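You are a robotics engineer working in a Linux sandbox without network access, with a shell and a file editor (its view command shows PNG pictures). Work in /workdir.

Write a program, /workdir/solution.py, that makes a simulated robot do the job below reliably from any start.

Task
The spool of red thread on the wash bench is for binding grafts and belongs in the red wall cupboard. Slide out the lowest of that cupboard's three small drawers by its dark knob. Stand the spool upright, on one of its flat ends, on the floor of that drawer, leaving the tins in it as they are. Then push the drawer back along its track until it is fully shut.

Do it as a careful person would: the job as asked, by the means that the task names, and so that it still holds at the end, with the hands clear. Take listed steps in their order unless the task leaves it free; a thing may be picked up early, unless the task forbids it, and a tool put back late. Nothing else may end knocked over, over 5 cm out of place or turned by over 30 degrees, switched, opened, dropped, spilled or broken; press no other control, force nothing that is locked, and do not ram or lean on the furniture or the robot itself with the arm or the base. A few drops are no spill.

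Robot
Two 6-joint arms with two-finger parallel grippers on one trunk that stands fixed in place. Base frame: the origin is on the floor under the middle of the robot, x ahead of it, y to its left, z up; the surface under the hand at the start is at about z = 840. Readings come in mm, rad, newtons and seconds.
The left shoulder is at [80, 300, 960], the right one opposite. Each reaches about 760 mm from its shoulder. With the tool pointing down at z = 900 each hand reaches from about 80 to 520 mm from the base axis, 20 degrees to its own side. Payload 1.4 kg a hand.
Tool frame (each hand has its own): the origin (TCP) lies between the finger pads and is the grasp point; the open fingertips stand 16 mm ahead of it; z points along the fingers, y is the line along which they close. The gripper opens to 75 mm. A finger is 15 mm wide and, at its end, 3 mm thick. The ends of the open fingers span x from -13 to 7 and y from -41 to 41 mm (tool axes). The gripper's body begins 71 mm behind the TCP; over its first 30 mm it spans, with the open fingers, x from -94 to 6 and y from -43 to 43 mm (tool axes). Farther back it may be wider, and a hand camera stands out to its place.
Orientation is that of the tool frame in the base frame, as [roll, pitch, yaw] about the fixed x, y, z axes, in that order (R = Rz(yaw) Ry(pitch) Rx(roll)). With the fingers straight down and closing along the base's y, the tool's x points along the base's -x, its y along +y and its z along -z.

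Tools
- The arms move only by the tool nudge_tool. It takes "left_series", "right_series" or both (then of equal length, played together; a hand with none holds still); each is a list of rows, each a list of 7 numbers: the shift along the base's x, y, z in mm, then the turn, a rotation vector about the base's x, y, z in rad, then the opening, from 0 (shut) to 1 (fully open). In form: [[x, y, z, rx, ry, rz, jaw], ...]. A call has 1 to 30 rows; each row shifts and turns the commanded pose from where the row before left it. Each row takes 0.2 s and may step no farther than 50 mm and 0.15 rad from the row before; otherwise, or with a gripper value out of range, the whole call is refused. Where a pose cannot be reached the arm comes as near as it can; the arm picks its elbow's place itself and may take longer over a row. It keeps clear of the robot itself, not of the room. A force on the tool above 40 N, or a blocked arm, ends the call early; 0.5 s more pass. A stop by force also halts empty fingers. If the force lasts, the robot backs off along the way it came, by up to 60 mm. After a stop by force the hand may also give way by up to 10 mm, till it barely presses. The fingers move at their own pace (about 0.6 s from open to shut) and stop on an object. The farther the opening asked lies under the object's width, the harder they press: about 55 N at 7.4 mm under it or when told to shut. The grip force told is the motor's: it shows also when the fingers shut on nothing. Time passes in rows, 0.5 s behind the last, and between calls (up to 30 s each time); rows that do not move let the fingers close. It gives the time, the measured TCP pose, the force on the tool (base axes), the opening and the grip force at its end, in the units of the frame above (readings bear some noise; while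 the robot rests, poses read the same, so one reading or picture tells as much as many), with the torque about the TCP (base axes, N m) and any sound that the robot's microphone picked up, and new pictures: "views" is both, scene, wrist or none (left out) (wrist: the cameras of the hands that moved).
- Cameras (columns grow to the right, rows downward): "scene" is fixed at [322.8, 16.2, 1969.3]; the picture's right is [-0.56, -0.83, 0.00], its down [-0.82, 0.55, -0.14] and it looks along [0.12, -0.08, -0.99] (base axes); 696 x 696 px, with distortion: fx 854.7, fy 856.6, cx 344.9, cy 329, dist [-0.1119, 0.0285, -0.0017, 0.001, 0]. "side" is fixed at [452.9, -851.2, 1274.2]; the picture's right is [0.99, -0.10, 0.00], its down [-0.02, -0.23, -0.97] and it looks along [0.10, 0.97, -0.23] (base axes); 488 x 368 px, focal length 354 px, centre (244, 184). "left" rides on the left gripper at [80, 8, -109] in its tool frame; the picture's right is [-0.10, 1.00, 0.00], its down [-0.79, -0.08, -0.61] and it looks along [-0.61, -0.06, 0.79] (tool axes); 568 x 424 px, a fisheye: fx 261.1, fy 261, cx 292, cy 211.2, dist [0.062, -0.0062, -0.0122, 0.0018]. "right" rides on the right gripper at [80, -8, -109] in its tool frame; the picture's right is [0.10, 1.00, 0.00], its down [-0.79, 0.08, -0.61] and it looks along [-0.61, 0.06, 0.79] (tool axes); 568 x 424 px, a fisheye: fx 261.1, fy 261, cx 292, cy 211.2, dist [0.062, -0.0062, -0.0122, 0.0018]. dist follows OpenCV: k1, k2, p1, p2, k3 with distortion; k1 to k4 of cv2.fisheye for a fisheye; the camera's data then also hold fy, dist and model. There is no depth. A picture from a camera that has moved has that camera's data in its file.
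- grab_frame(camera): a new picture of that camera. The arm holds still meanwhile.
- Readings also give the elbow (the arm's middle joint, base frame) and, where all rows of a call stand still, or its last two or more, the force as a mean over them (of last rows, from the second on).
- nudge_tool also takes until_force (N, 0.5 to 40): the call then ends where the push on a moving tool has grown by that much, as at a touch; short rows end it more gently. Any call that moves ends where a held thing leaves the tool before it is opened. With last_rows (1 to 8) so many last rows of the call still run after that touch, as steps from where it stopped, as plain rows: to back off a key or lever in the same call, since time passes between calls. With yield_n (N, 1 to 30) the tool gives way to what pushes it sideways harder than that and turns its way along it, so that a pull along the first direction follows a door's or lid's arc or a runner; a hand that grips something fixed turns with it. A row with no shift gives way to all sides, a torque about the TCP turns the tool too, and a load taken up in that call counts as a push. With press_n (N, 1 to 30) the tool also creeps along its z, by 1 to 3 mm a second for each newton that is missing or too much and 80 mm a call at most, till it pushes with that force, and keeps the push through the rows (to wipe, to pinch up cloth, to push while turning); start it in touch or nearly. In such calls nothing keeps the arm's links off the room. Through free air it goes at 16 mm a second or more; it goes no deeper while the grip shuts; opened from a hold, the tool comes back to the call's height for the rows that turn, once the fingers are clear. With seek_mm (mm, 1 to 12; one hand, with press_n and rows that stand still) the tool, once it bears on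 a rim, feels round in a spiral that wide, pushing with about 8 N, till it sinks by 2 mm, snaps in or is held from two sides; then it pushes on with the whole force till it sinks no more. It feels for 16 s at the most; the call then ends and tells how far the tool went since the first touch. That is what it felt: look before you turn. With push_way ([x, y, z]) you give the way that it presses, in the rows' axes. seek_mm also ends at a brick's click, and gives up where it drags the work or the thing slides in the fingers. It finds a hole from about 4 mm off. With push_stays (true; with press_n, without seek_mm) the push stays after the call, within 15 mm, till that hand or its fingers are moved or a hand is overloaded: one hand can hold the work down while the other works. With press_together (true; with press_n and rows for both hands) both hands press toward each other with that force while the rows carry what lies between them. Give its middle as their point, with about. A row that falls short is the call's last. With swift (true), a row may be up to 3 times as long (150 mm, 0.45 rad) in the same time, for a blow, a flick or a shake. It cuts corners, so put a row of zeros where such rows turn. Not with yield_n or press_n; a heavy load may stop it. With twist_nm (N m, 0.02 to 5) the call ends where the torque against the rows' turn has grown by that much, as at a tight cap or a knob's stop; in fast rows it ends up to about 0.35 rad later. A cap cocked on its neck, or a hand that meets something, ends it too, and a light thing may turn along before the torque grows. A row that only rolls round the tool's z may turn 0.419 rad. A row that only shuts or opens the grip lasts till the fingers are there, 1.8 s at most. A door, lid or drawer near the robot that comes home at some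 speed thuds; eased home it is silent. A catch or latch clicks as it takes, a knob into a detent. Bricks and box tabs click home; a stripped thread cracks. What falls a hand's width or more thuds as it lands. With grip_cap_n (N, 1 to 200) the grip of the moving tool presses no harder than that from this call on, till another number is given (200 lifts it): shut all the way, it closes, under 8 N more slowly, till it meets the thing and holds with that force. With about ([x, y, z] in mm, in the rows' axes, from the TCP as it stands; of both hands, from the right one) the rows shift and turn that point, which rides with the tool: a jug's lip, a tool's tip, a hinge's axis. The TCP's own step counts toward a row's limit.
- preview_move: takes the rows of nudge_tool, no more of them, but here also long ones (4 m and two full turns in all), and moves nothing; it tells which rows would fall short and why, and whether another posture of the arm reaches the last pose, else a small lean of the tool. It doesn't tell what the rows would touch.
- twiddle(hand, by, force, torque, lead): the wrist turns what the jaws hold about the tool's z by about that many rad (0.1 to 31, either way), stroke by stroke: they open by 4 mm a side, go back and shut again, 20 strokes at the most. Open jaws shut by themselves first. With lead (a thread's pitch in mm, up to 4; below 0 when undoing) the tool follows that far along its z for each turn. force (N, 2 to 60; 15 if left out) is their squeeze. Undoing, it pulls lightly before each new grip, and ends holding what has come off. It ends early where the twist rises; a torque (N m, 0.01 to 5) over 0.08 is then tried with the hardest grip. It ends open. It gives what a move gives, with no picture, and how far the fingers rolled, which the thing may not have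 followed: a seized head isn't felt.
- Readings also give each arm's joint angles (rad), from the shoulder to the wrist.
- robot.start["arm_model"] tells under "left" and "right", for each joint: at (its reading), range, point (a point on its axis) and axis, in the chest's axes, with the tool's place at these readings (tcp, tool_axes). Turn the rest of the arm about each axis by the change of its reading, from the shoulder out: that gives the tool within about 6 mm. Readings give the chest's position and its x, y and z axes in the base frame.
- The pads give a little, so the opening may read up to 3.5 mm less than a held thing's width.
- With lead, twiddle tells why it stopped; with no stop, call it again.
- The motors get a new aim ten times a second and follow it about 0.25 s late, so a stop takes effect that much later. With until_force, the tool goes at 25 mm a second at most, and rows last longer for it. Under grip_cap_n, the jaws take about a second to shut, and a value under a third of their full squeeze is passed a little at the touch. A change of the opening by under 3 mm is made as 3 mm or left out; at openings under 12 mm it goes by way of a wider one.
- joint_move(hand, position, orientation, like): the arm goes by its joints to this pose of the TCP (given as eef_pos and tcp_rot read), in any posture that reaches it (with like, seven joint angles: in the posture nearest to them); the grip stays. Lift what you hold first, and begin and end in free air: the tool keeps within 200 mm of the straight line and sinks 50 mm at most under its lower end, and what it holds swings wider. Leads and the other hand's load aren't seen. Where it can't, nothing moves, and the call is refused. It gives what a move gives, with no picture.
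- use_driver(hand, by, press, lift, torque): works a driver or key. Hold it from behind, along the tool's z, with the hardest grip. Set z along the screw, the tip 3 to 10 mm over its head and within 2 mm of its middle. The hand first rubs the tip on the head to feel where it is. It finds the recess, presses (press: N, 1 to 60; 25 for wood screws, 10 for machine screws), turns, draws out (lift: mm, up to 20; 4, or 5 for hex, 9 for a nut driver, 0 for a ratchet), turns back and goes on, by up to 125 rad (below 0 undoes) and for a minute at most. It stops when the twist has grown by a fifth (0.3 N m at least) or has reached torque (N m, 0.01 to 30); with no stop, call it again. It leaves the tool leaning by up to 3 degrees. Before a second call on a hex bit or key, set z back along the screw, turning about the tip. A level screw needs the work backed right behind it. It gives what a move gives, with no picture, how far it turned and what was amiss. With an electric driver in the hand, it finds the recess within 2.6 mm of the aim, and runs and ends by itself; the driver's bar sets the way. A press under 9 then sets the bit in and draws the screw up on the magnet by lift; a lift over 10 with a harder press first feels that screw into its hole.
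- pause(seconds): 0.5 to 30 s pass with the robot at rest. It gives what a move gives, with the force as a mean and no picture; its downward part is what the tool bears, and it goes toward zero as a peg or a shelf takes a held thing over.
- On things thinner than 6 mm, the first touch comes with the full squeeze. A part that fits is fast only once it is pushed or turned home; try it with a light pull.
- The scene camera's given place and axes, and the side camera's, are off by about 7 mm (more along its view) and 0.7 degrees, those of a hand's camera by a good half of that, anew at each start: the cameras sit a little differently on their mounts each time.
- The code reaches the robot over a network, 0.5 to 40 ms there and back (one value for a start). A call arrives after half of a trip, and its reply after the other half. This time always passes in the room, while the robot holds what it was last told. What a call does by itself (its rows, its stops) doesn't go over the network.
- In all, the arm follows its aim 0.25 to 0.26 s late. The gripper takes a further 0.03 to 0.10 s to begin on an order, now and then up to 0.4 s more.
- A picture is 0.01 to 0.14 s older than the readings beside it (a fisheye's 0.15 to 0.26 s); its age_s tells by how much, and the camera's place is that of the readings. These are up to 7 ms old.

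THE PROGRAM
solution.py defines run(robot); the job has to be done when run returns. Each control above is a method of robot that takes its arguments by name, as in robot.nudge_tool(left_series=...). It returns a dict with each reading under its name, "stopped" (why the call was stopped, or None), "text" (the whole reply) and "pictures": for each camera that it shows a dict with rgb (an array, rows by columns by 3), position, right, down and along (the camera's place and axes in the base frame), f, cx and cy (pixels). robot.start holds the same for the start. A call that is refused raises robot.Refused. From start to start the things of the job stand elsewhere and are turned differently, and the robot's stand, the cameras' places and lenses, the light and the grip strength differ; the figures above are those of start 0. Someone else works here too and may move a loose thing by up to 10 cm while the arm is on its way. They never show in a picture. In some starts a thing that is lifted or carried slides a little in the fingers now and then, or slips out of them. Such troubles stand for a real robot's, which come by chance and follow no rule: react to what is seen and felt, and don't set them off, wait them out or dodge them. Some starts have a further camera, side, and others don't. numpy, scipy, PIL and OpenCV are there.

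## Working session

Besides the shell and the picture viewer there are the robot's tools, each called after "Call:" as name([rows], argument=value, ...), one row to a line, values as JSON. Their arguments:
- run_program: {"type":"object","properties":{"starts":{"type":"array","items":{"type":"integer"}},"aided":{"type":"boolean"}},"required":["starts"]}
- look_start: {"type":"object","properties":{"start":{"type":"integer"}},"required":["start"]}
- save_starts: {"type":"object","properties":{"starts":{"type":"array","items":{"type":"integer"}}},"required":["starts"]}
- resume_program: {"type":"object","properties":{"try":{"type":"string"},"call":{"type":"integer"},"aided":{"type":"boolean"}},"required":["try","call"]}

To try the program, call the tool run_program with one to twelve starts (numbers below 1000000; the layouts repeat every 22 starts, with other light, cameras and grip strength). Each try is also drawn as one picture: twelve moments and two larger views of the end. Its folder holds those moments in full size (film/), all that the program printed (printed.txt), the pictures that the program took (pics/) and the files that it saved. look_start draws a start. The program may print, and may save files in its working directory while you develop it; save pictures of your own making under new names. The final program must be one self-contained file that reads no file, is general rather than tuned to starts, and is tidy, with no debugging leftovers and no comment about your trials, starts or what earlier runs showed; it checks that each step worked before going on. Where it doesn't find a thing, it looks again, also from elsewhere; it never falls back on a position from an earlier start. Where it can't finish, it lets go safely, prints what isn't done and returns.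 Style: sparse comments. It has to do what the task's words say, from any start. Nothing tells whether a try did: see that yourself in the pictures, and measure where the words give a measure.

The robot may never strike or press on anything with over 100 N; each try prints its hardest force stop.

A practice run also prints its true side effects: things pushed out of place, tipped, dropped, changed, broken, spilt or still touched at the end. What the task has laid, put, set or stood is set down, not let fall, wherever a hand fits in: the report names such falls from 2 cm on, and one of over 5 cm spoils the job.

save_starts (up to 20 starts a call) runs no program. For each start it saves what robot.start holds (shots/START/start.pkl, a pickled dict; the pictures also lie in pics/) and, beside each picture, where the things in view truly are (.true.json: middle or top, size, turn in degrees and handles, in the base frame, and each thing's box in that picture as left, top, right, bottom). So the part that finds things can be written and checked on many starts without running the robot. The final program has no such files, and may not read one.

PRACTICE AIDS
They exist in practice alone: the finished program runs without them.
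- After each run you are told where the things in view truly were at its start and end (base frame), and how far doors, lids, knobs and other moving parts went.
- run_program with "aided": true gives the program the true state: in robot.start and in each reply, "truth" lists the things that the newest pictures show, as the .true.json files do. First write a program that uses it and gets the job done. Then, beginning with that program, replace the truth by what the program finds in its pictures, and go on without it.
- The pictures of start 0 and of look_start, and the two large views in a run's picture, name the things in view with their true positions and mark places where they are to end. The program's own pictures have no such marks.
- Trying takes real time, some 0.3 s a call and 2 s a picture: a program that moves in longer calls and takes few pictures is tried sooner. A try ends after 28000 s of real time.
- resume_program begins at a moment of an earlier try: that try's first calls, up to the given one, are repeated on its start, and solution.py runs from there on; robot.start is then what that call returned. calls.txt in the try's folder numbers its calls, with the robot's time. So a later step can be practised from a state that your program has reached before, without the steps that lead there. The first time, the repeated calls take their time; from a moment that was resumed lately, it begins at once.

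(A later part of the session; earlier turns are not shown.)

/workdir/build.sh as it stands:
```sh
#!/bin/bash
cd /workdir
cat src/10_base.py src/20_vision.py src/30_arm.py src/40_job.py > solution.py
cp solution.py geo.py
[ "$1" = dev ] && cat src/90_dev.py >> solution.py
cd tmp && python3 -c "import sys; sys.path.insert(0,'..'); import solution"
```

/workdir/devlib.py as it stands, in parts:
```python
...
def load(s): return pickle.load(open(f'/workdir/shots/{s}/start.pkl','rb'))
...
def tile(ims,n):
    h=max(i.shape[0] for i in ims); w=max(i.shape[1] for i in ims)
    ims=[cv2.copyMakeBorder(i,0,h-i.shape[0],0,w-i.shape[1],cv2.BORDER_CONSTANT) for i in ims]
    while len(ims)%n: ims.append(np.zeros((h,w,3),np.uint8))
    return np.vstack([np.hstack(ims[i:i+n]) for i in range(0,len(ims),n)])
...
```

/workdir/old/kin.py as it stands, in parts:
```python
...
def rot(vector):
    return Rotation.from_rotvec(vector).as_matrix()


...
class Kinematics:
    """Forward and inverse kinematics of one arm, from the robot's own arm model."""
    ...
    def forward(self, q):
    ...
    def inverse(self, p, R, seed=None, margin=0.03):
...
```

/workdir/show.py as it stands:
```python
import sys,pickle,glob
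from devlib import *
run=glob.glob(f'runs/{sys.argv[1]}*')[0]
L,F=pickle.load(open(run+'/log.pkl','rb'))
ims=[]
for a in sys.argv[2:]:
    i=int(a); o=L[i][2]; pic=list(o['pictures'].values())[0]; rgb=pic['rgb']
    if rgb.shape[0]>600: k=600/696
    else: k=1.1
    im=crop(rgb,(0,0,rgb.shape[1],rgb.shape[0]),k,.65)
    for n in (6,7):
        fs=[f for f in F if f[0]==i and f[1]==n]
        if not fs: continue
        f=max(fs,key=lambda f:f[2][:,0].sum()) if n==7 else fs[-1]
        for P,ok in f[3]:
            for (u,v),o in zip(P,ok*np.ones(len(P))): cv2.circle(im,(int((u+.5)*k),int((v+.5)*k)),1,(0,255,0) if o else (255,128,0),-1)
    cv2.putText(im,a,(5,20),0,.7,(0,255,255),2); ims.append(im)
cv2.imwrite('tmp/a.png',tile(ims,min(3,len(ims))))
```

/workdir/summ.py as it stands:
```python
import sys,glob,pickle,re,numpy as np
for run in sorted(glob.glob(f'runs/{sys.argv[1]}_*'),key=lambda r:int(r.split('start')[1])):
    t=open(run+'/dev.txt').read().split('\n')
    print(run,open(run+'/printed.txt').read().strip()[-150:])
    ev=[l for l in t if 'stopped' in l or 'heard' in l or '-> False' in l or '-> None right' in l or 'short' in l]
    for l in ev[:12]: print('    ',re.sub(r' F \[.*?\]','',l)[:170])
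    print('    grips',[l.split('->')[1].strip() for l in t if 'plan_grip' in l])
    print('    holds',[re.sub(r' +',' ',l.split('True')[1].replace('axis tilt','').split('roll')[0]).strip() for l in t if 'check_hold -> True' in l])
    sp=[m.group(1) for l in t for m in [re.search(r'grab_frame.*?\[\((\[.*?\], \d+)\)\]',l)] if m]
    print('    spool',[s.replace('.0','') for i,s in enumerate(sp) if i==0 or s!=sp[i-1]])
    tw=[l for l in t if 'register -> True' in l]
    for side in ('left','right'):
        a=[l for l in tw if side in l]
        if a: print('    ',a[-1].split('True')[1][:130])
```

Call:
run_program(starts=[1,3,6,11,17,19], aided=true)

```text
start 1: the program ran to its end; ended at 155 s after 97 calls; force stops 0; side effects: none; picture: runs/010_start1/film.png
truly, at the start (base frame, mm): grafting drawer middle [692.0, 20.0, 1158.0], slid to 0.0 (shut 0.0, open 158.0); thread spool middle [658.0, -311.0, 862.0], turned -152.0 degrees; soap tablet middle [390.0, -317.0, 849.0], turned -90.0 degrees; soap tablet middle [460.0, -317.0, 849.0], turned -66.0 degrees; soap tablet middle [390.0, -372.0, 849.0], turned -78.0 degrees; soap tablet middle [460.0, -372.0, 849.0], turned -54.0 degrees; well pump switch middle [476.0, 375.0, 752.0], turned to -30.0 degrees (shut -30.0, open 30.0); priming cock middle [515.0, 482.0, 830.0], turned to -0.0 degrees (shut 0.0, open 90.0); peg drawer middle [523.0, -406.0, 702.0], slid to 0.0 (shut 0.0, open 360.0); dish cloth middle [440.0, -566.0, 841.0], its own corners [[308.0, -494.0, 841.0], [309.0, -498.0, 843.0], [569.0, -498.0, 843.0], [570.0, -497.0, 841.0]], 53% lying open; pot of basil middle [710.0, -471.0, 965.0], turned -90.0 degrees
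truly, at the end (base frame, mm): grafting drawer middle [692.0, 20.0, 1158.0], slid to -0.0 (shut 0.0, open 158.0); thread spool middle [713.0, -74.0, 1161.0], turned -161.0 degrees; soap tablet middle [390.0, -317.0, 849.0], turned -90.0 degrees; soap tablet middle [390.0, -372.0, 849.0], turned -78.0 degrees; soap tablet middle [460.0, -317.0, 849.0], turned -66.0 degrees; soap tablet middle [460.0, -372.0, 849.0], turned -54.0 degrees; dish cloth middle [440.0, -566.0, 841.0], its own corners [[308.0, -494.0, 841.0], [309.0, -498.0, 843.0], [569.0, -498.0, 843.0], [570.0, -497.0, 841.0]], 53% lying open; pot of basil middle [710.0, -471.0, 965.0], turned -90.0 degrees; plant tag drawer middle [692.0, 20.0, 1247.0], slid to 0.0 (shut 0.0, open 158.0); well pump switch middle [476.0, 375.0, 752.0], turned to -30.0 degrees (shut -30.0, open 30.0); button drawer middle [736.0, -283.0, 1276.0], slid to 0.0 (shut 0.0, open 115.0); elastic drawer middle [736.0, -398.0, 1276.0], slid to 0.0 (shut 0.0, open 115.0); raffia drawer middle [692.0, 20.0, 1335.0], slid to 0.0 (shut 0.0, open 158.0)
truly, parts that move: grafting drawer slides from 0 (shut) to 158 (open) mm: 0 at the start, 0 to 158.4 on the way, -0 at the end; well pump switch turns from -30 (shut) to 30 (open) degrees: -30 at the start, -30 to -30 on the way, -30 at the end; priming cock turns from 0 (shut) to 90 (open) degrees: -0 at the start, -0 to -0 on the way, -0 at the end; peg drawer slides from 0 (shut) to 360 (open) mm: 0 at the start, 0 to 0 on the way, 0 at the end; plant tag drawer slides from 0 (shut) to 158 (open) mm: 0 at the start, 0 to 0 on the way, 0 at the end; raffia drawer slides from 0 (shut) to 158 (open) mm: 0 at the start, 0 to 0 on the way, 0 at the end; button drawer slides from 0 (shut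) to 115 (open) mm: 0 at the start, 0 to 0 on the way, 0 at the end; elastic drawer slides from 0 (shut) to 115 (open) mm: 0 at the start, 0 to 0 on the way, 0 at the end
Done: the spool stands in the lowest drawer, and the drawer is shut.

start 3: the program ran to its end; ended at 169 s after 106 calls; force stops 0; side effects: none; picture: runs/010_start3/film.png
truly, at the start (base frame, mm): grafting drawer middle [692.0, 20.0, 1158.0], slid to 0.0 (shut 0.0, open 158.0); thread spool middle [590.0, -206.0, 862.0], turned -168.0 degrees; soap tablet middle [390.0, -274.0, 849.0], turned -78.0 degrees; soap tablet middle [460.0, -274.0, 849.0], turned -54.0 degrees; soap tablet middle [390.0, -219.0, 849.0], turned -90.0 degrees; soap tablet middle [460.0, -219.0, 849.0], turned -66.0 degrees; well pump switch middle [476.0, 375.0, 752.0], turned to -30.0 degrees (shut -30.0, open 30.0); priming cock middle [515.0, 482.0, 830.0], turned to -0.0 degrees (shut 0.0, open 90.0); peg drawer middle [523.0, -406.0, 702.0], slid to 0.0 (shut 0.0, open 360.0); dish cloth middle [440.0, -566.0, 841.0], its own corners [[308.0, -494.0, 841.0], [309.0, -498.0, 843.0], [569.0, -498.0, 843.0], [570.0, -497.0, 841.0]], 53% lying open; pot of basil middle [710.0, -471.0, 965.0], turned -90.0 degrees
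truly, at the end (base frame, mm): grafting drawer middle [692.0, 20.0, 1158.0], slid to -0.0 (shut 0.0, open 158.0); thread spool middle [722.0, -76.0, 1161.0], turned -156.0 degrees; soap tablet middle [390.0, -274.0, 849.0], turned -78.0 degrees; soap tablet middle [460.0, -274.0, 849.0], turned -54.0 degrees; soap tablet middle [390.0, -219.0, 849.0], turned -90.0 degrees; soap tablet middle [460.0, -219.0, 849.0], turned -66.0 degrees; dish cloth middle [440.0, -566.0, 841.0], its own corners [[308.0, -494.0, 841.0], [309.0, -498.0, 843.0], [569.0, -498.0, 843.0], [570.0, -497.0, 841.0]], 53% lying open; peg drawer middle [523.0, -406.0, 702.0], slid to 0.0 (shut 0.0, open 360.0); pot of basil middle [710.0, -471.0, 965.0], turned -90.0 degrees; well pump switch middle [476.0, 375.0, 752.0], turned to -30.0 degrees (shut -30.0, open 30.0); plant tag drawer middle [692.0, 20.0, 1247.0], slid to 0.0 (shut 0.0, open 158.0); button drawer middle [736.0, -283.0, 1276.0], slid to 0.0 (shut 0.0, open 115.0); elastic drawer middle [736.0, -398.0, 1276.0], slid to 0.0 (shut 0.0, open 115.0); raffia drawer middle [692.0, 20.0, 1335.0], slid to 0.0 (shut 0.0, open 158.0); thimble drawer middle [736.0, -513.0, 1276.0], slid to 0.0 (shut 0.0, open 115.0)
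truly, parts that move: grafting drawer slides from 0 (shut) to 158 (open) mm: 0 at the start, 0 to 158.4 on the way, -0 at the end; well pump switch turns from -30 (shut) to 30 (open) degrees: -30 at the start, -30 to -30 on the way, -30 at the end; priming cock turns from 0 (shut) to 90 (open) degrees: -0 at the start, -0 to -0 on the way, -0 at the end; peg drawer slides from 0 (shut) to 360 (open) mm: 0 at the start, 0 to 0 on the way, 0 at the end; plant tag drawer slides from 0 (shut) to 158 (open) mm: 0 at the start, 0 to 0 on the way, 0 at the end; raffia drawer slides from 0 (shut) to 158 (open) mm: 0 at the start, 0 to 0 on the way, 0 at the end; button drawer slides from 0 (shut) to 115 (open) mm: 0 at the start, 0 to 0 on the way, 0 at the end; elastic drawer slides from 0 (shut) to 115 (open) mm: 0 at the start, 0 to 0 on the way, 0 at the end
Done: the spool stands in the lowest drawer, and the drawer is shut.

start 6: the program ran to its end; ended at 195 s after 115 calls; force stops 0; side effects: none; picture: runs/010_start6/film.png
truly, at the start (base frame, mm): grafting drawer middle [692.0, 20.0, 1158.0], slid to 0.0 (shut 0.0, open 158.0); thread spool middle [476.0, -237.0, 862.0], turned -178.0 degrees; soap tablet middle [409.0, -305.0, 849.0], turned -54.0 degrees; soap tablet middle [409.0, -250.0, 849.0], turned -66.0 degrees; soap tablet middle [339.0, -305.0, 849.0], turned -78.0 degrees; soap tablet middle [339.0, -250.0, 849.0], turned -90.0 degrees; well pump switch middle [476.0, 375.0, 752.0], turned to -30.0 degrees (shut -30.0, open 30.0); priming cock middle [515.0, 482.0, 830.0], turned to -0.0 degrees (shut 0.0, open 90.0); peg drawer middle [523.0, -406.0, 702.0], slid to 0.0 (shut 0.0, open 360.0); dish cloth middle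 [440.0, -566.0, 841.0], its own corners [[308.0, -494.0, 841.0], [309.0, -498.0, 843.0], [569.0, -498.0, 843.0], [570.0, -497.0, 841.0]], 53% lying open; pot of basil middle [710.0, -471.0, 965.0], turned -90.0 degrees
truly, at the end (base frame, mm): grafting drawer middle [692.0, 20.0, 1158.0], slid to -0.0 (shut 0.0, open 158.0); thread spool middle [725.0, -74.0, 1161.0], turned 135.0 degrees; soap tablet middle [409.0, -305.0, 849.0], turned -54.0 degrees; soap tablet middle [409.0, -250.0, 849.0], turned -66.0 degrees; soap tablet middle [339.0, -305.0, 849.0], turned -78.0 degrees; soap tablet middle [339.0, -250.0, 849.0], turned -90.0 degrees; dish cloth middle [440.0, -566.0, 841.0], its own corners [[308.0, -494.0, 841.0], [309.0, -498.0, 843.0], [569.0, -498.0, 843.0], [570.0, -497.0, 841.0]], 53% lying open; peg drawer middle [523.0, -406.0, 702.0], slid to 0.0 (shut 0.0, open 360.0); pot of basil middle [710.0, -471.0, 965.0], turned -90.0 degrees; plant tag drawer middle [692.0, 20.0, 1247.0], slid to 0.0 (shut 0.0, open 158.0); well pump switch middle [476.0, 375.0, 752.0], turned to -30.0 degrees (shut -30.0, open 30.0); priming cock middle [515.0, 482.0, 830.0], turned to -0.0 degrees (shut 0.0, open 90.0); button drawer middle [736.0, -283.0, 1276.0], slid to 0.0 (shut 0.0, open 115.0); elastic drawer middle [736.0, -398.0, 1276.0], slid to 0.0 (shut 0.0, open 115.0); raffia drawer middle [692.0, 20.0, 1335.0], slid to 0.0 (shut 0.0, open 158.0); thimble drawer middle [736.0, -513.0, 1276.0], slid to 0.0 (shut 0.0, open 115.0)
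truly, parts that move: grafting drawer slides from 0 (shut) to 158 (open) mm: 0 at the start, 0 to 158.4 on the way, -0 at the end; well pump switch turns from -30 (shut) to 30 (open) degrees: -30 at the start, -30 to -30 on the way, -30 at the end; priming cock turns from 0 (shut) to 90 (open) degrees: -0 at the start, -0 to -0 on the way, -0 at the end; peg drawer slides from 0 (shut) to 360 (open) mm: 0 at the start, 0 to 0 on the way, 0 at the end; plant tag drawer slides from 0 (shut) to 158 (open) mm: 0 at the start, 0 to 0 on the way, 0 at the end; raffia drawer slides from 0 (shut) to 158 (open) mm: 0 at the start, 0 to 0 on the way, 0 at the end; button drawer slides from 0 (shut) to 115 (open) mm: 0 at the start, 0 to 0 on the way, 0 at the end; elastic drawer slides from 0 (shut) to 115 (open) mm: 0 at the start, 0 to 0 on the way, 0 at the end
Done: the spool stands in the lowest drawer, and the drawer is shut.

start 11: the program ran to its end; ended at 159 s after 101 calls; force stops 0; side effects: none; picture: runs/010_start11/film.png
truly, at the start (base frame, mm): grafting drawer middle [742.0, -30.0, 1158.0], slid to 0.0 (shut 0.0, open 158.0); thread spool middle [584.0, -263.0, 862.0], turned 129.0 degrees; soap tablet middle [440.0, -363.0, 849.0], turned -90.0 degrees; soap tablet middle [440.0, -418.0, 849.0], turned -78.0 degrees; soap tablet middle [510.0, -363.0, 849.0], turned -66.0 degrees; well pump switch middle [526.0, 325.0, 752.0], turned to -30.0 degrees (shut -30.0, open 30.0); peg drawer middle [573.0, -456.0, 702.0], slid to 0.0 (shut 0.0, open 360.0); dish cloth middle [490.0, -616.0, 841.0], its own corners [[358.0, -544.0, 841.0], [359.0, -548.0, 843.0], [619.0, -548.0, 843.0], [620.0, -547.0, 841.0]], 53% lying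 open; hand pump lever middle [220.0, 636.0, 993.0], turned to -0.0 degrees (shut 0.0, open 35.0); pot of basil middle [760.0, -521.0, 965.0], turned -90.0 degrees; suction valve middle [385.0, 600.0, 580.0], turned to 90.0 degrees (shut 0.0, open 90.0)
truly, at the end (base frame, mm): grafting drawer middle [742.0, -30.0, 1158.0], slid to 0.0 (shut 0.0, open 158.0); thread spool middle [781.0, -125.0, 1161.0], turned 126.0 degrees; soap tablet middle [440.0, -363.0, 849.0], turned -90.0 degrees; soap tablet middle [440.0, -418.0, 849.0], turned -78.0 degrees; soap tablet middle [510.0, -363.0, 849.0], turned -66.0 degrees; soap tablet middle [510.0, -418.0, 849.0], turned -54.0 degrees; dish cloth middle [490.0, -616.0, 841.0], its own corners [[358.0, -544.0, 841.0], [359.0, -548.0, 843.0], [619.0, -548.0, 843.0], [620.0, -547.0, 841.0]], 53% lying open; peg drawer middle [573.0, -456.0, 702.0], slid to 0.0 (shut 0.0, open 360.0); well pump switch middle [526.0, 325.0, 752.0], turned to -30.0 degrees (shut -30.0, open 30.0); priming cock middle [565.0, 432.0, 830.0], turned to -0.0 degrees (shut 0.0, open 90.0); pot of basil middle [760.0, -521.0, 965.0], turned -90.0 degrees
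truly, parts that move: grafting drawer slides from 0 (shut) to 158 (open) mm: 0 at the start, 0 to 158.4 on the way, 0 at the end; well pump switch turns from -30 (shut) to 30 (open) degrees: -30 at the start, -30 to -30 on the way, -30 at the end; peg drawer slides from 0 (shut) to 360 (open) mm: 0 at the start, 0 to 0 on the way, 0 at the end; hand pump lever turns from 0 (shut) to 35 (open) degrees: -0 at the start, -0 to -0 on the way, -0 at the end; suction valve turns from 0 (shut) to 90 (open) degrees: 90 at the start, 90 to 90 on the way, 90 at the end; button drawer slides from 0 (shut) to 115 (open) mm: 0 at the start, 0 to 0 on the way, 0 at the end; plant tag drawer slides from 0 (shut) to 158 (open) mm: 0 at the start, 0 to 0 on the way, 0 at the end; raffia drawer slides from 0 (shut) to 158 (open) mm: 0 at the start, 0 to 0 on the way, 0 at the end
Done: the spool stands in the lowest drawer, and the drawer is shut.

start 17: the program ran to its end; ended at 157 s after 100 calls; force stops 0; side effects: none; picture: runs/010_start17/film.png
truly, at the start (base frame, mm): grafting drawer middle [742.0, 20.0, 1158.0], slid to 0.0 (shut 0.0, open 158.0); thread spool middle [750.0, -241.0, 862.0], turned -160.0 degrees; grafting drawer top [780.0, 20.0, 1139.0], turned -90.0 degrees; soap tablet middle [583.0, -305.0, 849.0], turned -78.0 degrees; soap tablet middle [583.0, -250.0, 849.0], turned -90.0 degrees; well pump switch middle [526.0, 375.0, 752.0], turned to -30.0 degrees (shut -30.0, open 30.0); soap tablet middle [653.0, -305.0, 849.0], turned -54.0 degrees; priming cock middle [565.0, 482.0, 830.0], turned to -0.0 degrees (shut 0.0, open 90.0); soap tablet middle [653.0, -250.0, 849.0], turned -66.0 degrees; peg drawer middle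 [573.0, -406.0, 702.0], slid to 0.0 (shut 0.0, open 360.0); dish cloth middle [490.0, -566.0, 841.0], its own corners [[358.0, -494.0, 841.0], [359.0, -498.0, 843.0], [619.0, -498.0, 843.0], [620.0, -497.0, 841.0]], 53% lying open; pot of basil middle [760.0, -471.0, 965.0], turned -90.0 degrees; hand pump lever middle [220.0, 686.0, 993.0], turned to -0.0 degrees (shut 0.0, open 35.0)
truly, at the end (base frame, mm): grafting drawer middle [742.0, 20.0, 1158.0], slid to -0.0 (shut 0.0, open 158.0); thread spool middle [783.0, -78.0, 1161.0], turned -165.0 degrees; soap tablet middle [583.0, -305.0, 849.0], turned -78.0 degrees; soap tablet middle [583.0, -250.0, 849.0], turned -90.0 degrees; dish cloth middle [490.0, -566.0, 841.0], its own corners [[358.0, -494.0, 841.0], [359.0, -498.0, 843.0], [619.0, -498.0, 843.0], [620.0, -497.0, 841.0]], 53% lying open; soap tablet middle [653.0, -305.0, 849.0], turned -54.0 degrees; soap tablet middle [653.0, -250.0, 849.0], turned -66.0 degrees; peg drawer middle [573.0, -406.0, 702.0], slid to 0.0 (shut 0.0, open 360.0); well pump switch middle [526.0, 375.0, 752.0], turned to -30.0 degrees (shut -30.0, open 30.0); pot of basil middle [760.0, -471.0, 965.0], turned -90.0 degrees; plant tag drawer middle [742.0, 20.0, 1247.0], slid to 0.0 (shut 0.0, open 158.0); priming cock middle [565.0, 482.0, 830.0], turned to -0.0 degrees (shut 0.0, open 90.0)
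truly, parts that move: grafting drawer slides from 0 (shut) to 158 (open) mm: 0 at the start, 0 to 158.4 on the way, -0 at the end; well pump switch turns from -30 (shut) to 30 (open) degrees: -30 at the start, -30 to -30 on the way, -30 at the end; priming cock turns from 0 (shut) to 90 (open) degrees: -0 at the start, -0 to -0 on the way, -0 at the end; peg drawer slides from 0 (shut) to 360 (open) mm: 0 at the start, 0 to 0 on the way, 0 at the end; hand pump lever turns from 0 (shut) to 35 (open) degrees: -0 at the start, -0 to -0 on the way, -0 at the end; plant tag drawer slides from 0 (shut) to 158 (open) mm: 0 at the start, 0 to 0 on the way, 0 at the end; raffia drawer slides from 0 (shut) to 158 (open) mm: 0 at the start, 0 to 0 on the way, 0 at the end; button drawer slides from 0 (shut) to 115 (open) mm: 0 at the start, 0 to 0 on the way, 0 at the end
Done: the spool stands in the lowest drawer, and the drawer is shut.

start 19: the program ran to its end; ended at 51 s after 29 calls; force stops 0; side effects: none; picture: runs/010_start19/film.png
truly, at the start (base frame, mm): grafting drawer middle [742.0, 20.0, 1158.0], slid to 0.0 (shut 0.0, open 158.0); thread spool middle [760.0, -250.0, 862.0], turned -118.0 degrees; well pump switch middle [526.0, 375.0, 752.0], turned to -30.0 degrees (shut -30.0, open 30.0); soap tablet middle [606.0, -305.0, 849.0], turned -78.0 degrees; soap tablet middle [606.0, -250.0, 849.0], turned -90.0 degrees; priming cock middle [565.0, 482.0, 830.0], turned to -0.0 degrees (shut 0.0, open 90.0); peg drawer middle [573.0, -406.0, 702.0], slid to 0.0 (shut 0.0, open 360.0); soap tablet middle [676.0, -305.0, 849.0], turned -54.0 degrees; soap tablet middle [676.0, -250.0, 849.0], turned -66.0 degrees; dish cloth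 middle [490.0, -566.0, 841.0], its own corners [[358.0, -494.0, 841.0], [359.0, -498.0, 843.0], [619.0, -498.0, 843.0], [620.0, -497.0, 841.0]], 53% lying open; pot of basil middle [760.0, -471.0, 965.0], turned -90.0 degrees; hand pump lever middle [220.0, 686.0, 993.0], turned to -0.0 degrees (shut 0.0, open 35.0)
truly, at the end (base frame, mm): grafting drawer middle [583.0, 20.0, 1158.0], slid to 158.4 (shut 0.0, open 158.0); thread spool middle [760.0, -250.0, 862.0], turned -118.0 degrees; grafting drawer top [622.0, 20.0, 1139.0], turned -90.0 degrees; grafting wax tin middle [573.0, 138.0, 1150.0], turned -96.0 degrees; soap tablet middle [606.0, -305.0, 849.0], turned -78.0 degrees; grafting wax tin middle [574.0, 21.0, 1150.0], turned -96.0 degrees; soap tablet middle [606.0, -250.0, 849.0], turned -90.0 degrees; dish cloth middle [490.0, -566.0, 841.0], its own corners [[358.0, -494.0, 841.0], [359.0, -498.0, 843.0], [619.0, -498.0, 843.0], [620.0, -497.0, 841.0]], 53% lying open; soap tablet middle [676.0, -305.0, 849.0], turned -54.0 degrees; soap tablet middle [676.0, -250.0, 849.0], turned -66.0 degrees; peg drawer middle [573.0, -406.0, 702.0], slid to 0.0 (shut 0.0, open 360.0); pot of basil middle [760.0, -471.0, 965.0], turned -90.0 degrees; well pump switch middle [526.0, 375.0, 752.0], turned to -30.0 degrees (shut -30.0, open 30.0); priming cock middle [565.0, 482.0, 830.0], turned to -0.0 degrees (shut 0.0, open 90.0); plant tag drawer middle [742.0, 20.0, 1247.0], slid to 0.0 (shut 0.0, open 158.0)
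truly, parts that move: grafting drawer slides from 0 (shut) to 158 (open) mm: 0 at the start, 0 to 158.4 on the way, 158.4 at the end; well pump switch turns from -30 (shut) to 30 (open) degrees: -30 at the start, -30 to -30 on the way, -30 at the end; priming cock turns from 0 (shut) to 90 (open) degrees: -0 at the start, -0 to -0 on the way, -0 at the end; peg drawer slides from 0 (shut) to 360 (open) mm: 0 at the start, 0 to 0 on the way, 0 at the end; hand pump lever turns from 0 (shut) to 35 (open) degrees: -0 at the start, -0 to -0 on the way, -0 at the end; plant tag drawer slides from 0 (shut) to 158 (open) mm: 0 at the start, 0 to 0 on the way, 0 at the end; raffia drawer slides from 0 (shut) to 158 (open) mm: 0 at the start, 0 to 0 on the way, 0 at the end; button drawer slides from 0 (shut) to 115 (open) mm: 0 at the start, 0 to 0 on the way, 0 at the end
Not done: there is no room to grip the spool
```

```bash
cd /workdir && ./build.sh && cp solution.py old/good1.py && ./build.sh dev; python3 summ.py 010; tail -5 runs/010_start19/dev.txt | cut -c1-200; grep -h "#" runs/010_start3/dev.txt | sed -n '48,85p' | cut -c1-100 >/dev/null; awk '/plan_descent/{n++} n>=3' runs/010_start17/dev.txt | head -42 | cut -c1-160 | sed 's/ \[\]$//'
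```

```text
runs/010_start1 Done: the spool stands in the lowest drawer, and the drawer is shut.
    grips ['([ 0.3  0.  17.1], R(h-0.0 t58.0))']
    holds ['[15.1 0.1 7.6] 57.6', '[15.1 0.4 7.4] 57.2', '[14.9 0.4 7.6] 57.5', '[15.1 0.3 7.4] 57.2']
    spool ['[658, -311, 862], 0', '[620, -335, 907], 1', '[463, -78, 1274], 19', '[504, -74, 1266], 18', '[525, -76, 1253], 17', '[555, -74, 1161], 0', '[713, -74, 1161], 0']
      left bias [ 1.6 -0.3 -1.8] twist [4.1 2.3 0.3] mount [-2.4  5.1  1.1] out 0.5 origin [ 585.5   19.5 1167.1]
      right bias [-3.2 -0.1  4.1] twist [-1.8  1.2  0.3] mount [-1.2  1.7  0.4] out 157.9 origin [ 585.5   19.5 1167.1]
runs/010_start3 Done: the spool stands in the lowest drawer, and the drawer is shut.
    grips ['([ 1.2  0.1 17. ], R(h4.0 t52.0))', '([-3.4 -0.2 21.5], R(h4.0 t60.0))']
    holds ['[18.8 0.5 13.3] 59.9', '[18.7 0.4 13.4] 60.0', '[18.8 0.2 13.5] 60.0', '[18.6 0.2 13.4] 59.9']
    spool ['[590, -206, 862], 0', '[681, -221, 862], 0', '[644, -246, 908], 1', '[467, -73, 1274], 19', '[510, -74, 1266], 19', '[540, -76, 1254], 18', '[563, -76, 1161], 0', '[722, -76, 1161], 0']
      left bias [ 2.2 -1.1 -1. ] twist [ 5.   1.7 -0. ] mount [-0.7  0.9  4.6] out 0.5 origin [ 585.4   18.3 1168.8]
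      right bias [-5.4  2.1  9.2] twist [-1.6  0.   1.4] mount [-5.3 -2.4  8. ] out 158.2 origin [ 585.4   18.3 1168.8]
runs/010_start6 Done: the spool stands in the lowest drawer, and the drawer is shut.
     59 spot_spool -> None right bias [0.  0.  0.7] twist [-1.5  1.2  0. ] mount [4.3 2.9 3.2]
     71 spot_spool -> None right bias [0.  0.  0.7] twist [-1.4  1.3  0. ] mount [4.3 3.  3.1]
     84 spot_spool -> None right bias [ 0.  -0.   0.5] twist [-1.3  1.3  0. ] mount [4.2 2.9 3.2]
    grips ['([-1.2  1.5 16.8], R(h-52.0 t74.0))', '([-1.2  1.5 16.8], R(h-52.0 t74.0))', '([-1.2  1.5 16.8], R(h-52.0 t74.0))', '([ 0.8  0.9 17. ], R(h48.0 t52.0))']
    holds ['[15.1 0.6 8.2] 52.1', '[15.3 0.6 7.3] 50.6', '[15.2 0.7 7.4] 50.8', '[15.2 0.5 7.5] 51.1']
    spool ['[476, -237, 862], 0', '[447, -295, 907], 1', '[447, -71, 1275], 27', '[505, -76, 1267], 30', '[529, -74, 1256], 25', '[567, -74, 1161], 0', '[725, -74, 1161], 0']
      left bias [ 1.   0.9 -1.3] twist [ 3.2  1.7 -2.5] mount [ 0.9 -1.4 -5. ] out 0.5 origin [ 577.8   19.3 1170.5]
      right bias [-18.5   4.6  18.1] twist [-3.3 -1.5  1.5] mount [4.6 3.2 3.1] out 158.4 origin [ 577.8   19.3 1170.5]
runs/010_start11 Done: the spool stands in the lowest drawer, and the drawer is shut.
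    grips ['([-3.4 -0.2 21.5], R(h4.0 t60.0))']
    holds ['[18.5 0.1 13.6] 61.4', '[18.7 -0. 13.5] 60.7', '[18.6 -0.1 13.6] 60.6', '[18.4 0.1 13.5] 60.8']
    spool ['[584, -263, 862], 0', '[550, -294, 911], 1', '[520, -122, 1267], 18', '[561, -125, 1267], 17', '[580, -127, 1254], 17', '[623, -125, 1161], 0', '[781, -125, 1161], 0']
      left bias [ 3.3 -0.8 -1.4] twist [3.3 0.5 1.2] mount [3.9 0.4 2.4] out 0.6 origin [ 643.9  -29.8 1162.4]
      right bias [-3.2  2.9 11.3] twist [ 0.7 -1.1 -0.3] mount [-0.9 -4.5  1.5] out 158.3 origin [ 643.9  -29.8 1162.4]
runs/010_start17 Done: the spool stands in the lowest drawer, and the drawer is shut.
     142   #90 l 7 p [653.2, 22.2, 1149.0] gap 21.0  ['heard: thud']
    grips ['([-6.5 -0.5 26.1], R(h4.0 t58.0))']
    holds ['[19.3 -0.5 19.8] 58.7', '[19. -0.3 19.9] 58.0', '[19.1 -0.3 19.8] 58.2', '[19.1 -0.5 19.9] 58.4']
    spool ['[750, -241, 862], 0', '[710, -269, 899], 2', '[549, -75, 1254], 25', '[563, -74, 1268], 24', '[593, -74, 1258], 25', '[625, -78, 1161], 0', '[783, -78, 1161], 0']
      left bias [ 4.4  0.9 -0.2] twist [-1.7 -2.7 -1.3] mount [ 4.8  3.1 -5.9] out 0.5 origin [ 651.5   21.8 1148.6]
      right bias [ 18.9   5.6 -29.7] twist [-3.7  3.6 -0.1] mount [-0.8  6.6 -3.8] out 158.3 origin [ 651.5   21.8 1148.6]
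runs/010_start19 Not done: there is no room to grip the spool
    grips []
    holds []
    spool ['[760, -250, 862], 0']
      left bias [ 0.  -0.7  0.3] twist [ 2.6 -0.  -0.8] mount [-1.7 -0.2 -4.3] out 159.7 origin [ 641.8   20.2 1159.3]
50   #27 l 11 p [391.7, 198.9, 1092.8] F [2.5, -1.3, 1.7] gap 56.3  []
50   #28 r 2 p [409.6, -330.5, 1027.7] F [1.8, -0.1, 0.9] gap 75.1  []
50   #29 grab_frame {'camera': 'right'} [([760.0, -250.0, 862.0], 0)] [158.4]
50 fit_spool -> ([ 843.9 -235.   894.6], [0. 0. 1.], 0.78) lean [1.8 0.9]
50 spot_spool -> [ 847.8 -233.1  861.2] right bias [  0.    0.  -48.4] twist [ 0.9 -1.8  0. ] mount [ 7.9 -1.6 -3.7]
83 plan_descent ->  t71 [-64. -95. 121.] r44 s9 [-52. -95.  91.] r37 s10 [-38. -95.  61.] r22 s9 [-30. -95.  31.] r9 s10
86   #57 r 7 p [573.2, -80.2, 1282.4] F [-4.2, -2.2, -5.0] gap 30.4 
86 adjust -> 2.98 miss [ 0.7 -1.3  2.6] [-0.1 -0.5 -0.3]
87   #58 r 5 p [584.9, -75.7, 1257.0] F [0.3, 0.3, -0.4] gap 30.4 
87 adjust -> 13.90 miss [  4.4   3.2 -12.8] [-1.   1.5  0.2]
88   #59 r 3 p [582.1, -78.7, 1262.0] F [-3.3, -1.4, -3.6] gap 30.4 
88 adjust -> 2.25 miss [-0.4  0.2  2.2] [ 0.6 -0.3  0.1]
90   #60 r 4 p [583.7, -79.7, 1253.9] F [2.1, 1.7, 1.3] gap 30.4 
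90 adjust -> 4.26 miss [-0.8 -0.8  4.1] [ 0.2 -0.6  0.1]
91   #61 r 6 p [591.9, -80.0, 1242.4] F [-5.1, -1.9, -4.7] gap 30.4 
91 adjust -> 3.86 miss [-2.6 -1.1  2.6] [ 0.2 -0.   0.2]
93   #62 r 5 p [598.0, -79.4, 1233.8] F [-3.5, -1.8, -3.5] gap 30.4 
93 adjust -> 4.29 miss [ 1.5 -0.5  4. ] [ 0.1 -0.6  0.1]
94   #63 r 5 p [606.1, -78.2, 1212.1] F [-3.6, -1.1, -3.0] gap 30.4 
94 adjust -> 7.89 miss [ 1.6  0.7 -7.7] [-0.4  0.9  0. ]
96   #64 r 5 p [601.6, -80.8, 1221.1] F [-5.1, -3.4, -4.9] gap 30.4 
97   #65 r 3 p [602.5, -79.1, 1212.6] F [-7.2, -3.2, -5.1] gap 30.4 
98   #66 r 3 p [603.8, -77.9, 1210.5] F [4.4, 3.4, 5.9] gap 30.4 
99   #67 r 3 p [605.0, -77.4, 1210.3] F [7.3, 3.5, 6.4] gap 30.4 
100   #68 r 3 p [604.1, -77.4, 1210.0] F [6.0, 3.6, 5.4] gap 30.4 
101   #69 r 3 p [603.8, -79.5, 1217.1] F [-6.0, -2.5, -5.1] gap 30.4 
103   #70 r 4 p [603.5, -79.5, 1216.8] F [-4.3, -1.4, -3.1] gap 48.4 
104   #71 r 3 p [606.7, -77.3, 1216.9] F [8.7, 5.1, 5.8] gap 48.4 
104 adjust -> 3.95 miss [ 2.2  1.6 -2.9] [ 0.5  0.6 -0.1]
106   #72 r 6 p [597.4, -80.2, 1235.1] F [6.1, 2.1, 4.3] gap 48.4 
106 adjust -> 5.66 miss [ 2.9 -1.3 -4.7] [-0.1  0.4 -0.1]
108   #73 r 7 p [582.1, -80.1, 1262.3] F [5.8, 2.1, 4.4] gap 48.4 
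108 adjust -> 2.81 miss [-0.4 -1.2  2.5] [ 0.3 -0.  -0.2]
110   #74 r 5 p [574.0, -78.3, 1277.3] F [8.0, 5.3, 8.9] gap 48.4 
110 adjust -> 2.96 miss [ 1.5  0.6 -2.5] [0.  0.1 0.2]
111   #75 r 6 p [567.3, -77.6, 1303.3] F [8.2, 4.7, 8.1] gap 48.4 
111 adjust -> 3.92 miss [-1.2  1.3  3.5] [ 0.1 -0.4  0.2]
117   #76 r 28 p [392.9, -335.8, 1062.6] F [-0.5, 0.9, 0.0] gap 48.4 
117   #77 grab_frame {'camera': 'scene'} [([625.0, -78.0, 1161.0], 0)] [158.4]
117 best_fit -> ([13.2  2.  -4.6 -0.  -0.  -0.   0.1], [[70.  72. ] [38.  42. ] [18.2 20. ]]) turn [-0.4 -0.  -0.2]
120   #78 l 13 p [433.5, 25.7, 1146.9] F [-2.2, 3.0, -1.6] gap 56.3 
120 adjust -> 4.43 miss [-1.5  3.1 -2.8] [-0.1  0.6 -0.4]
120 settle -> None miss [-1.5  3.1 -2.8] [-0.1  0.6 -0.4] trim [0. 0. 0.]
120   #79 grab_frame {'camera': 'left'} [([625.0, -78.0, 1161.0], 0)] [158.4]
120 best_fit -> ([-0.7 -0.5  0.4 -0.   0.   0.   0.7], [[48. 48.] [27. 28.] [ 0.  0.]]) turn [-0.1  0.   0.1]
120 register -> True left bias [ 2.6 -1.2 -0.7] twist [-2.1 -2.4 -1.2] mount [ 4.8  3.1 -5.8] out 158.9 origin [ 651.5   21.8 1148.6]
122   #80 l 6 p [464.9, 24.8, 1147.6] F [-3.4, 2.5, -0.8] gap 56.3 
```

```bash
cd /workdir && grep -n "grab_frame\|spot_spool\|fit_spool" runs/010_start6/dev.txt | sed -n '7,14p' | cut -c1-150; python3 show.py 010_start19 29 && cp tmp/a.png tmp/b.png && python3 show.py 010_start6 $(grep "grab_frame {'camera': 'right" runs/010_start6/dev.txt | head -3 | sed 's/.*#\([0-9]*\).*/\1/') && python3 -c "
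from devlib import *
a=cv2.imread('tmp/a.png'); b=cv2.imread('tmp/b.png'); w=b.shape[1]; cv2.imwrite('tmp/a.png',tile([b,a[:,:w],a[:,w:2*w],a[:,2*w:]],2))"
```

```text
51:52 fit_spool -> ([ 476.9 -235.5  858.6], [ 0. -0.  1.], 0.97) lean [ 1.3 -1.7]
52:52 spot_spool -> [ 480.9 -240.6  862. ] right bias [0.  0.  4.6] twist [-1.7 -1.3  0. ] mount [4.8 3.2 3. ]
55:58   #32 grab_frame {'camera': 'right'} [([476.0, -237.0, 862.0], 0)] [158.4]
56:58 fit_spool -> ([ 484.2 -237.5  867.1], [-0.  0.  1.], 1.00) lean [-2.5  0.2]
57:58 spot_spool -> [ 481.3 -237.2  862. ] right bias [0.  0.  0.7] twist [-1.5  1.2  0. ] mount [4.6 3.1 3.1]
61:59   #34 grab_frame {'camera': 'right'} [([476.0, -237.0, 862.0], 0)] [158.4]
62:59 spot_spool -> None right bias [0.  0.  0.7] twist [-1.5  1.2  0. ] mount [4.3 2.9 3.2]
65:65   #37 grab_frame {'camera': 'right'} [([476.0, -237.0, 862.0], 0)] [158.4]
```

View /workdir/tmp/a.png

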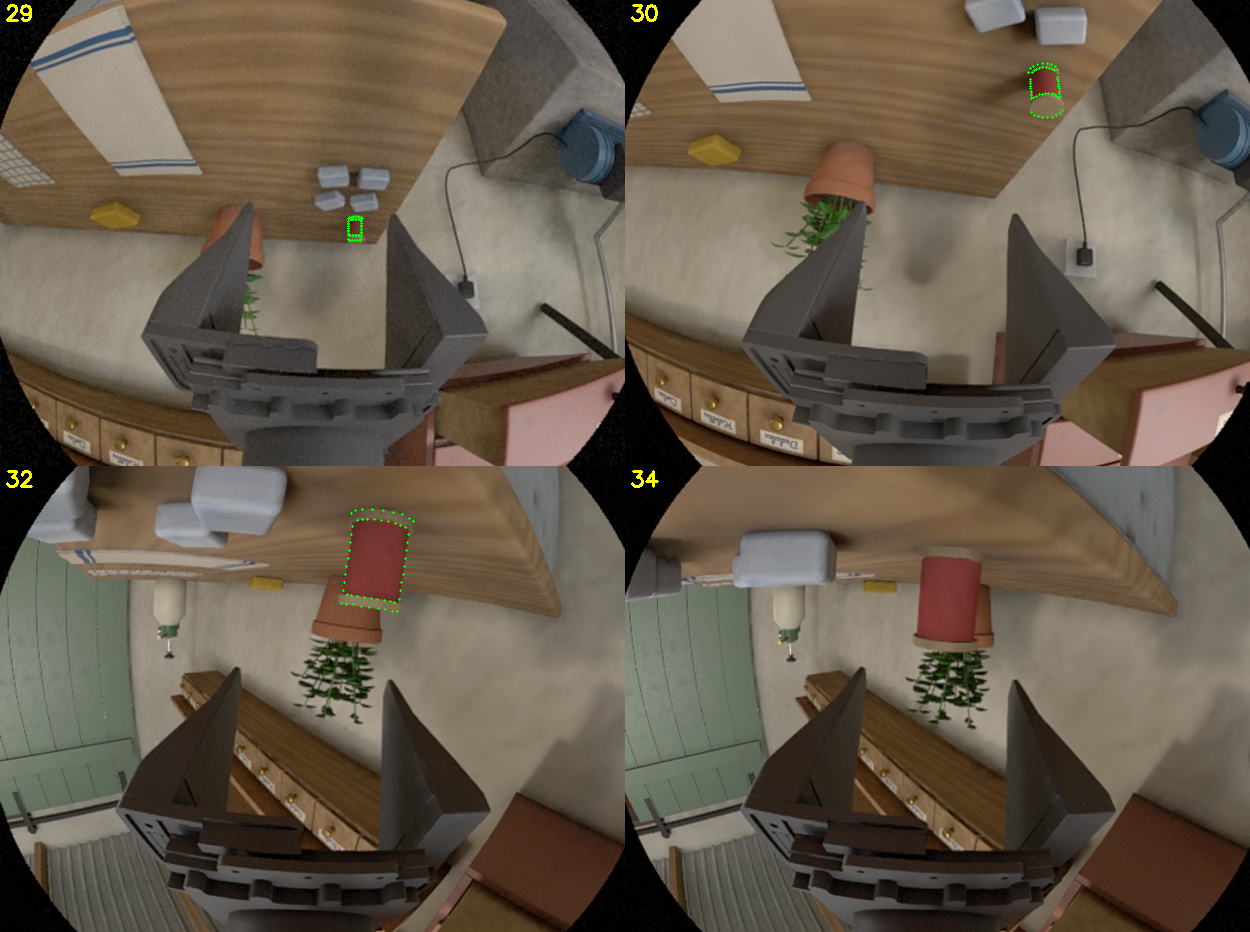

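```bash
cd /workdir && cat > t_lag.py <<'EOF'
import sys,pickle; sys.path.insert(0,'old')
from kin import *
import numpy as np
np.set_printoptions(precision=2,suppress=True,linewidth=200)
for run,side,rng in (('010_start17','right',(48,76)),('010_start1','right',(44,70))):
    L,_=pickle.load(open(f'runs/{run}/log.pkl','rb')); st=L[0][2]; K=Kinematics(st,side)
    p=np.array(st[side+'_eef_pos']); R=Rotation.from_euler('xyz',st[side+'_tcp_rot']).as_matrix(); q0=np.array(st[side+'_joint angles'])[K.real]; qc0=q0
    print(run)
    for i,(n,k,o) in enumerate(L):
        if n=='nudge_tool' and side+'_series' in k:
            for r in k[side+'_series']: p=p+r[:3]; R=rot(r[3:6])@R
            q=np.array(o[side+'_joint angles'])[K.real]; qc=K.inverse(p,R,q,0.0)
            if rng[0]<=i<=rng[1]:
                print(i,'dq',np.degrees(q-q0),'lag',None if qc is None else np.degrees(qc-q),'q3',q[2],'fk',(K.forward(q)[0]-o[side+'_eef_pos']).round(1))
            q0=q
EOF
python3 t_lag.py
```

```text
010_start17
48 dq [ 28.59 -37.3   -7.73  20.    32.89   3.21] lag [ 0.36  0.61 -0.52 -0.19  0.21  0.15] q3 1.068 fk [-0.2  0.2 -0.2]
49 dq [  6.53   8.82 -11.12   2.18   6.3    0.4 ] lag [ 0.31  0.94 -1.32  0.72  0.37  0.34] q3 0.874 fk [-0.3  0.2  0.7]
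50 dq [ 0.17  0.    1.72 -0.69  0.29  0.  ] lag [ 0.14 -0.13 -0.17 -0.39  0.08  0.34] q3 0.904 fk [-0.1 -0.2  0.5]
52 dq [ -2.18   6.59 -13.58   6.76  -2.81   2.81] lag [-0.24  1.13 -1.72  0.97 -0.29  0.31] q3 0.667 fk [0.  0.5 0.1]
54 dq [-2.01  3.5  -2.01 -2.35 -1.66 -0.63] lag [-0.52  1.04 -0.84 -0.22 -0.56 -0.04] q3 0.632 fk [-0.6  0.1  0.2]
55 dq [-0.34  1.2  -1.32 -0.11 -0.29  0.  ] lag [-0.49  0.63 -0.35 -0.06 -0.64 -0.06] q3 0.609 fk [-0.1  0.  -0.2]
57 dq [-0.97  2.52 -3.5   5.21 -1.2   1.6 ] lag [-0.23  0.44 -0.03  0.01 -0.61  0.32] q3 0.548 fk [ 0.4  0.  -0.4]
58 dq [-0.52  0.    5.1  -3.04 -1.03  0.11] lag [-0.23 -0.46 -0.51 -0.38 -0.33  0.35] q3 0.637 fk [ 0.3 -0.2 -0.2]
59 dq [-0.4  -0.23 -1.2   1.49 -0.8   1.49] lag [-0.2   0.29 -1.03  0.39 -0.08  0.01] q3 0.616 fk [0.3 0.1 0. ]
60 dq [-0.29  1.09 -1.6   2.35 -0.4   0.52] lag [-0.22  0.83 -1.5   0.98 -0.19  0.2 ] q3 0.588 fk [-0.2  0.1  0.5]
61 dq [-0.69  0.63  1.43 -1.2  -0.8   0.23] lag [-0.17  1.01 -1.13  0.01  0.02 -0.06] q3 0.613 fk [-0.1 -0.1 -0. ]
62 dq [-0.4   2.81 -3.84  2.58 -0.46  0.46] lag [-0.08  0.44 -0.14  0.26 -0.05  0.34] q3 0.546 fk [-0.  -0.1 -0.6]
63 dq [-0.4  -0.23  4.64 -2.92 -0.4   0.23] lag [-0.07  0.2  -0.87  0.17  0.02  0.19] q3 0.627 fk [0.1 0.  0.4]
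64 dq [-0.23  1.2  -4.93  4.24 -0.4   0.86] lag [ 0.08  1.13 -1.57  0.92 -0.04  0.27] q3 0.541 fk [ 0.2 -0.5 -0.3]
65 dq [ 0.11 -0.11  1.49 -0.4   0.    0.  ] lag [-0.04  0.39 -0.99  0.11 -0.04  0.27] q3 0.567 fk [ 0.1 -0.5  0.1]
66 dq [ 0.11 -0.17  1.03 -1.03  0.06  0.11] lag [-0.15 -0.2  -0.13  0.01 -0.1   0.15] q3 0.585 fk [-0.   0.2  0.2]
67 dq [ 0.   -0.29  0.97 -0.97  0.    0.  ] lag [-0.15 -0.61  0.65 -0.07 -0.1   0.16] q3 0.602 fk [-0.2  0.2 -0.3]
68 dq [ 0.   -1.03  2.01 -1.32  0.    0.  ] lag [-0.15 -0.22  0.28  0.26 -0.1   0.16] q3 0.637 fk [-0.1 -0.2  0.4]
69 dq [-0.23  1.2  -3.61  2.12 -0.06 -0.11] lag [ 0.15  0.71 -0.67  0.56  0.03  0.29] q3 0.574 fk [ 0.3 -0.6 -0.1]
70 dq [0.11 0.   0.   0.06 0.   0.  ] lag [ 0.03  0.72 -0.67  0.51  0.03  0.29] q3 0.574 fk [ 0.1  0.4 -0. ]
71 dq [ 0.11  0.23  0.4  -1.38  0.17 -0.17] lag [-0.05 -1.01  1.28 -1.15  0.28 -0.51] q3 0.581 fk [-0.2  0.5 -0.3]
72 dq [ 0.52 -2.75  1.89 -1.49  1.09 -1.49] lag [ 0.31 -0.82  0.34 -0.65  0.45 -0.38] q3 0.614 fk [-0.1 -0.2  0.5]
73 dq [ 1.26 -1.89 -1.49  0.69  1.6  -0.69] lag [ 0.29 -0.78  0.94 -1.07  0.33 -0.59] q3 0.588 fk [ 0.1  0.1 -0.1]
74 dq [ 0.8  -1.09 -0.52 -0.52  0.8  -1.15] lag [ 0.46 -0.49 -0.19 -0.29  0.67 -0.61] q3 0.579 fk [ 0.1 -0.6  0.8]
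75 dq [ 1.03 -1.72  0.8  -4.18  1.6  -2.41] lag [ 0.19 -0.66  0.84 -0.73  0.4  -0.6 ] q3 0.593 fk [-0.  -0.6  0.8]
76 dq [-42.51 -40.79  70.3   15.41 -41.2  -10.66] lag [-0.03  0.09  0.38  0.34 -0.15 -0.51] q3 1.82 fk [ 0.2 -0.1  0.8]
010_start1
44 dq [ -3.61 -11.29   6.7    5.44  -2.86  -1.6 ] lag [-0.26 -0.99  0.42  0.27 -0.51 -0.37] q3 1.709 fk [ 0.1 -0.1 -0.1]
46 dq [ 40.51 -25.61 -41.14  50.59  38.39  10.49] lag [ 0.08  0.46 -0.7   0.38  0.38  0.33] q3 0.991 fk [ 0.1 -0.3 -0.2]
47 dq [  6.82  10.83 -14.38   4.76   6.47   2.29] lag [ 0.15  0.31 -0.15  0.25  0.54  0.4 ] q3 0.74 fk [0.2 0.3 0.1]
48 dq [ 0.06 -0.52  3.72 -1.26  0.11  0.  ] lag [ 0.09 -0.74 -0.13 -0.66  0.42  0.42] q3 0.805 fk [-0.  -0.1 -0. ]
49 dq [ 0.11 -0.92  0.06 -0.8   0.4   0.29] lag [ 0.07 -0.29 -0.3  -0.38  0.41  0.39] q3 0.806 fk [-0.1  0.3 -0. ]
51 dq [-4.3   6.59 -7.51 -0.63 -3.9   1.03] lag [-0.28  1.13 -1.66  0.95 -0.25  0.44] q3 0.675 fk [-0.2  0.3 -0.4]
52 dq [-0.4   2.64 -4.07  2.92 -0.29  0.29] lag [-0.09 -0.29  1.14 -0.89 -0.43  0.19] q3 0.604 fk [ 0.  -0.2 -0. ]
54 dq [-2.12  2.98 -1.72 -0.8  -2.01 -0.11] lag [-0.15  0.81 -1.22  0.57 -0.51 -0.02] q3 0.574 fk [ 0.3 -0.4 -0.7]
55 dq [-0.17  0.11 -0.11  0.   -0.8  -0.29] lag [-0.04  0.84 -1.16  0.69 -0.07 -0.04] q3 0.572 fk [-0.4  0.1  0.1]
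57 dq [-1.09  0.52  3.44 -1.2  -1.78  0.23] lag [-0.15  0.17 -0.49  0.03 -0.14  0.28] q3 0.632 fk [ 0.1 -0.2 -0. ]
58 dq [-0.4   1.26 -1.2   2.01 -0.4   1.2 ] lag [-0.15 -0.1  -0.42  0.05 -0.29  0.32] q3 0.611 fk [ 0.1 -0.  -0.1]
59 dq [-0.4   0.4  -1.09  1.72 -0.8   0.86] lag [-0.2   0.63 -0.76  0.59 -0.46  0.56] q3 0.592 fk [-0.4  0.  -0. ]
60 dq [-0.74  0.4   2.86 -2.23 -0.74  0.23] lag [-0.22  0.37 -0.32 -0.21 -0.5   0.1 ] q3 0.642 fk [ 0.4 -0.3  0.3]
61 dq [-0.46  0.63 -0.4   0.69 -0.86  0.52] lag [-0.29  1.3  -1.57  1.02 -0.67  0.29] q3 0.635 fk [ 0.  -0.2  0.4]
62 dq [-0.52  2.81 -2.98  3.15 -1.43  0.8 ] lag [-0.27  1.   -1.82  1.2  -0.33  0.37] q3 0.583 fk [ 0.   0.4 -0.1]
63 dq [-0.4   0.8  -0.63  2.18 -0.8   0.69] lag [-0.14  1.11 -2.21  1.16 -0.19  0.62] q3 0.572 fk [ 0.4 -0.6 -0.1]
64 dq [-0.4   3.15 -5.67  2.01 -0.29  0.29] lag [-0.27  0.24  0.35 -0.33 -0.25  0.19] q3 0.473 fk [-0.3  0.3  0.2]
65 dq [-0.11  0.11  1.6  -0.63  0.11  0.  ] lag [-0.16 -0.94  1.23 -1.11 -0.36  0.19] q3 0.501 fk [ 0.2 -0.5 -0.3]
66 dq [ 0.   -1.72  3.38 -2.18 -0.11 -0.11] lag [-0.16 -0.15  0.06 -0.23 -0.25  0.3 ] q3 0.56 fk [-0.  -0.3 -0.2]
67 dq [ 0.11 -0.8   1.83 -1.32  0.11  0.11] lag [-0.27 -0.15  0.18 -0.06 -0.36  0.19] q3 0.592 fk [-0.1  0.2 -0.4]
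68 dq [-0.11  0.4  -1.6   0.63  0.    0.  ] lag [-0.13  0.86 -0.99  0.68 -0.33  0.2 ] q3 0.564 fk [ 0.1 -0.8  0.1]
69 dq [ 0.11  0.11  0.46 -0.23  0.   -0.11] lag [-0.24  0.74 -1.42  0.89 -0.34  0.32] q3 0.572 fk [ 0.3 -0.2  0.4]
70 dq [ 0.23 -0.4  -0.86  1.72  0.    0.11] lag [ 0.06  0.39 -1.88  1.36  0.12  0.5 ] q3 0.557 fk [-0.1  0.3 -0.3]
```

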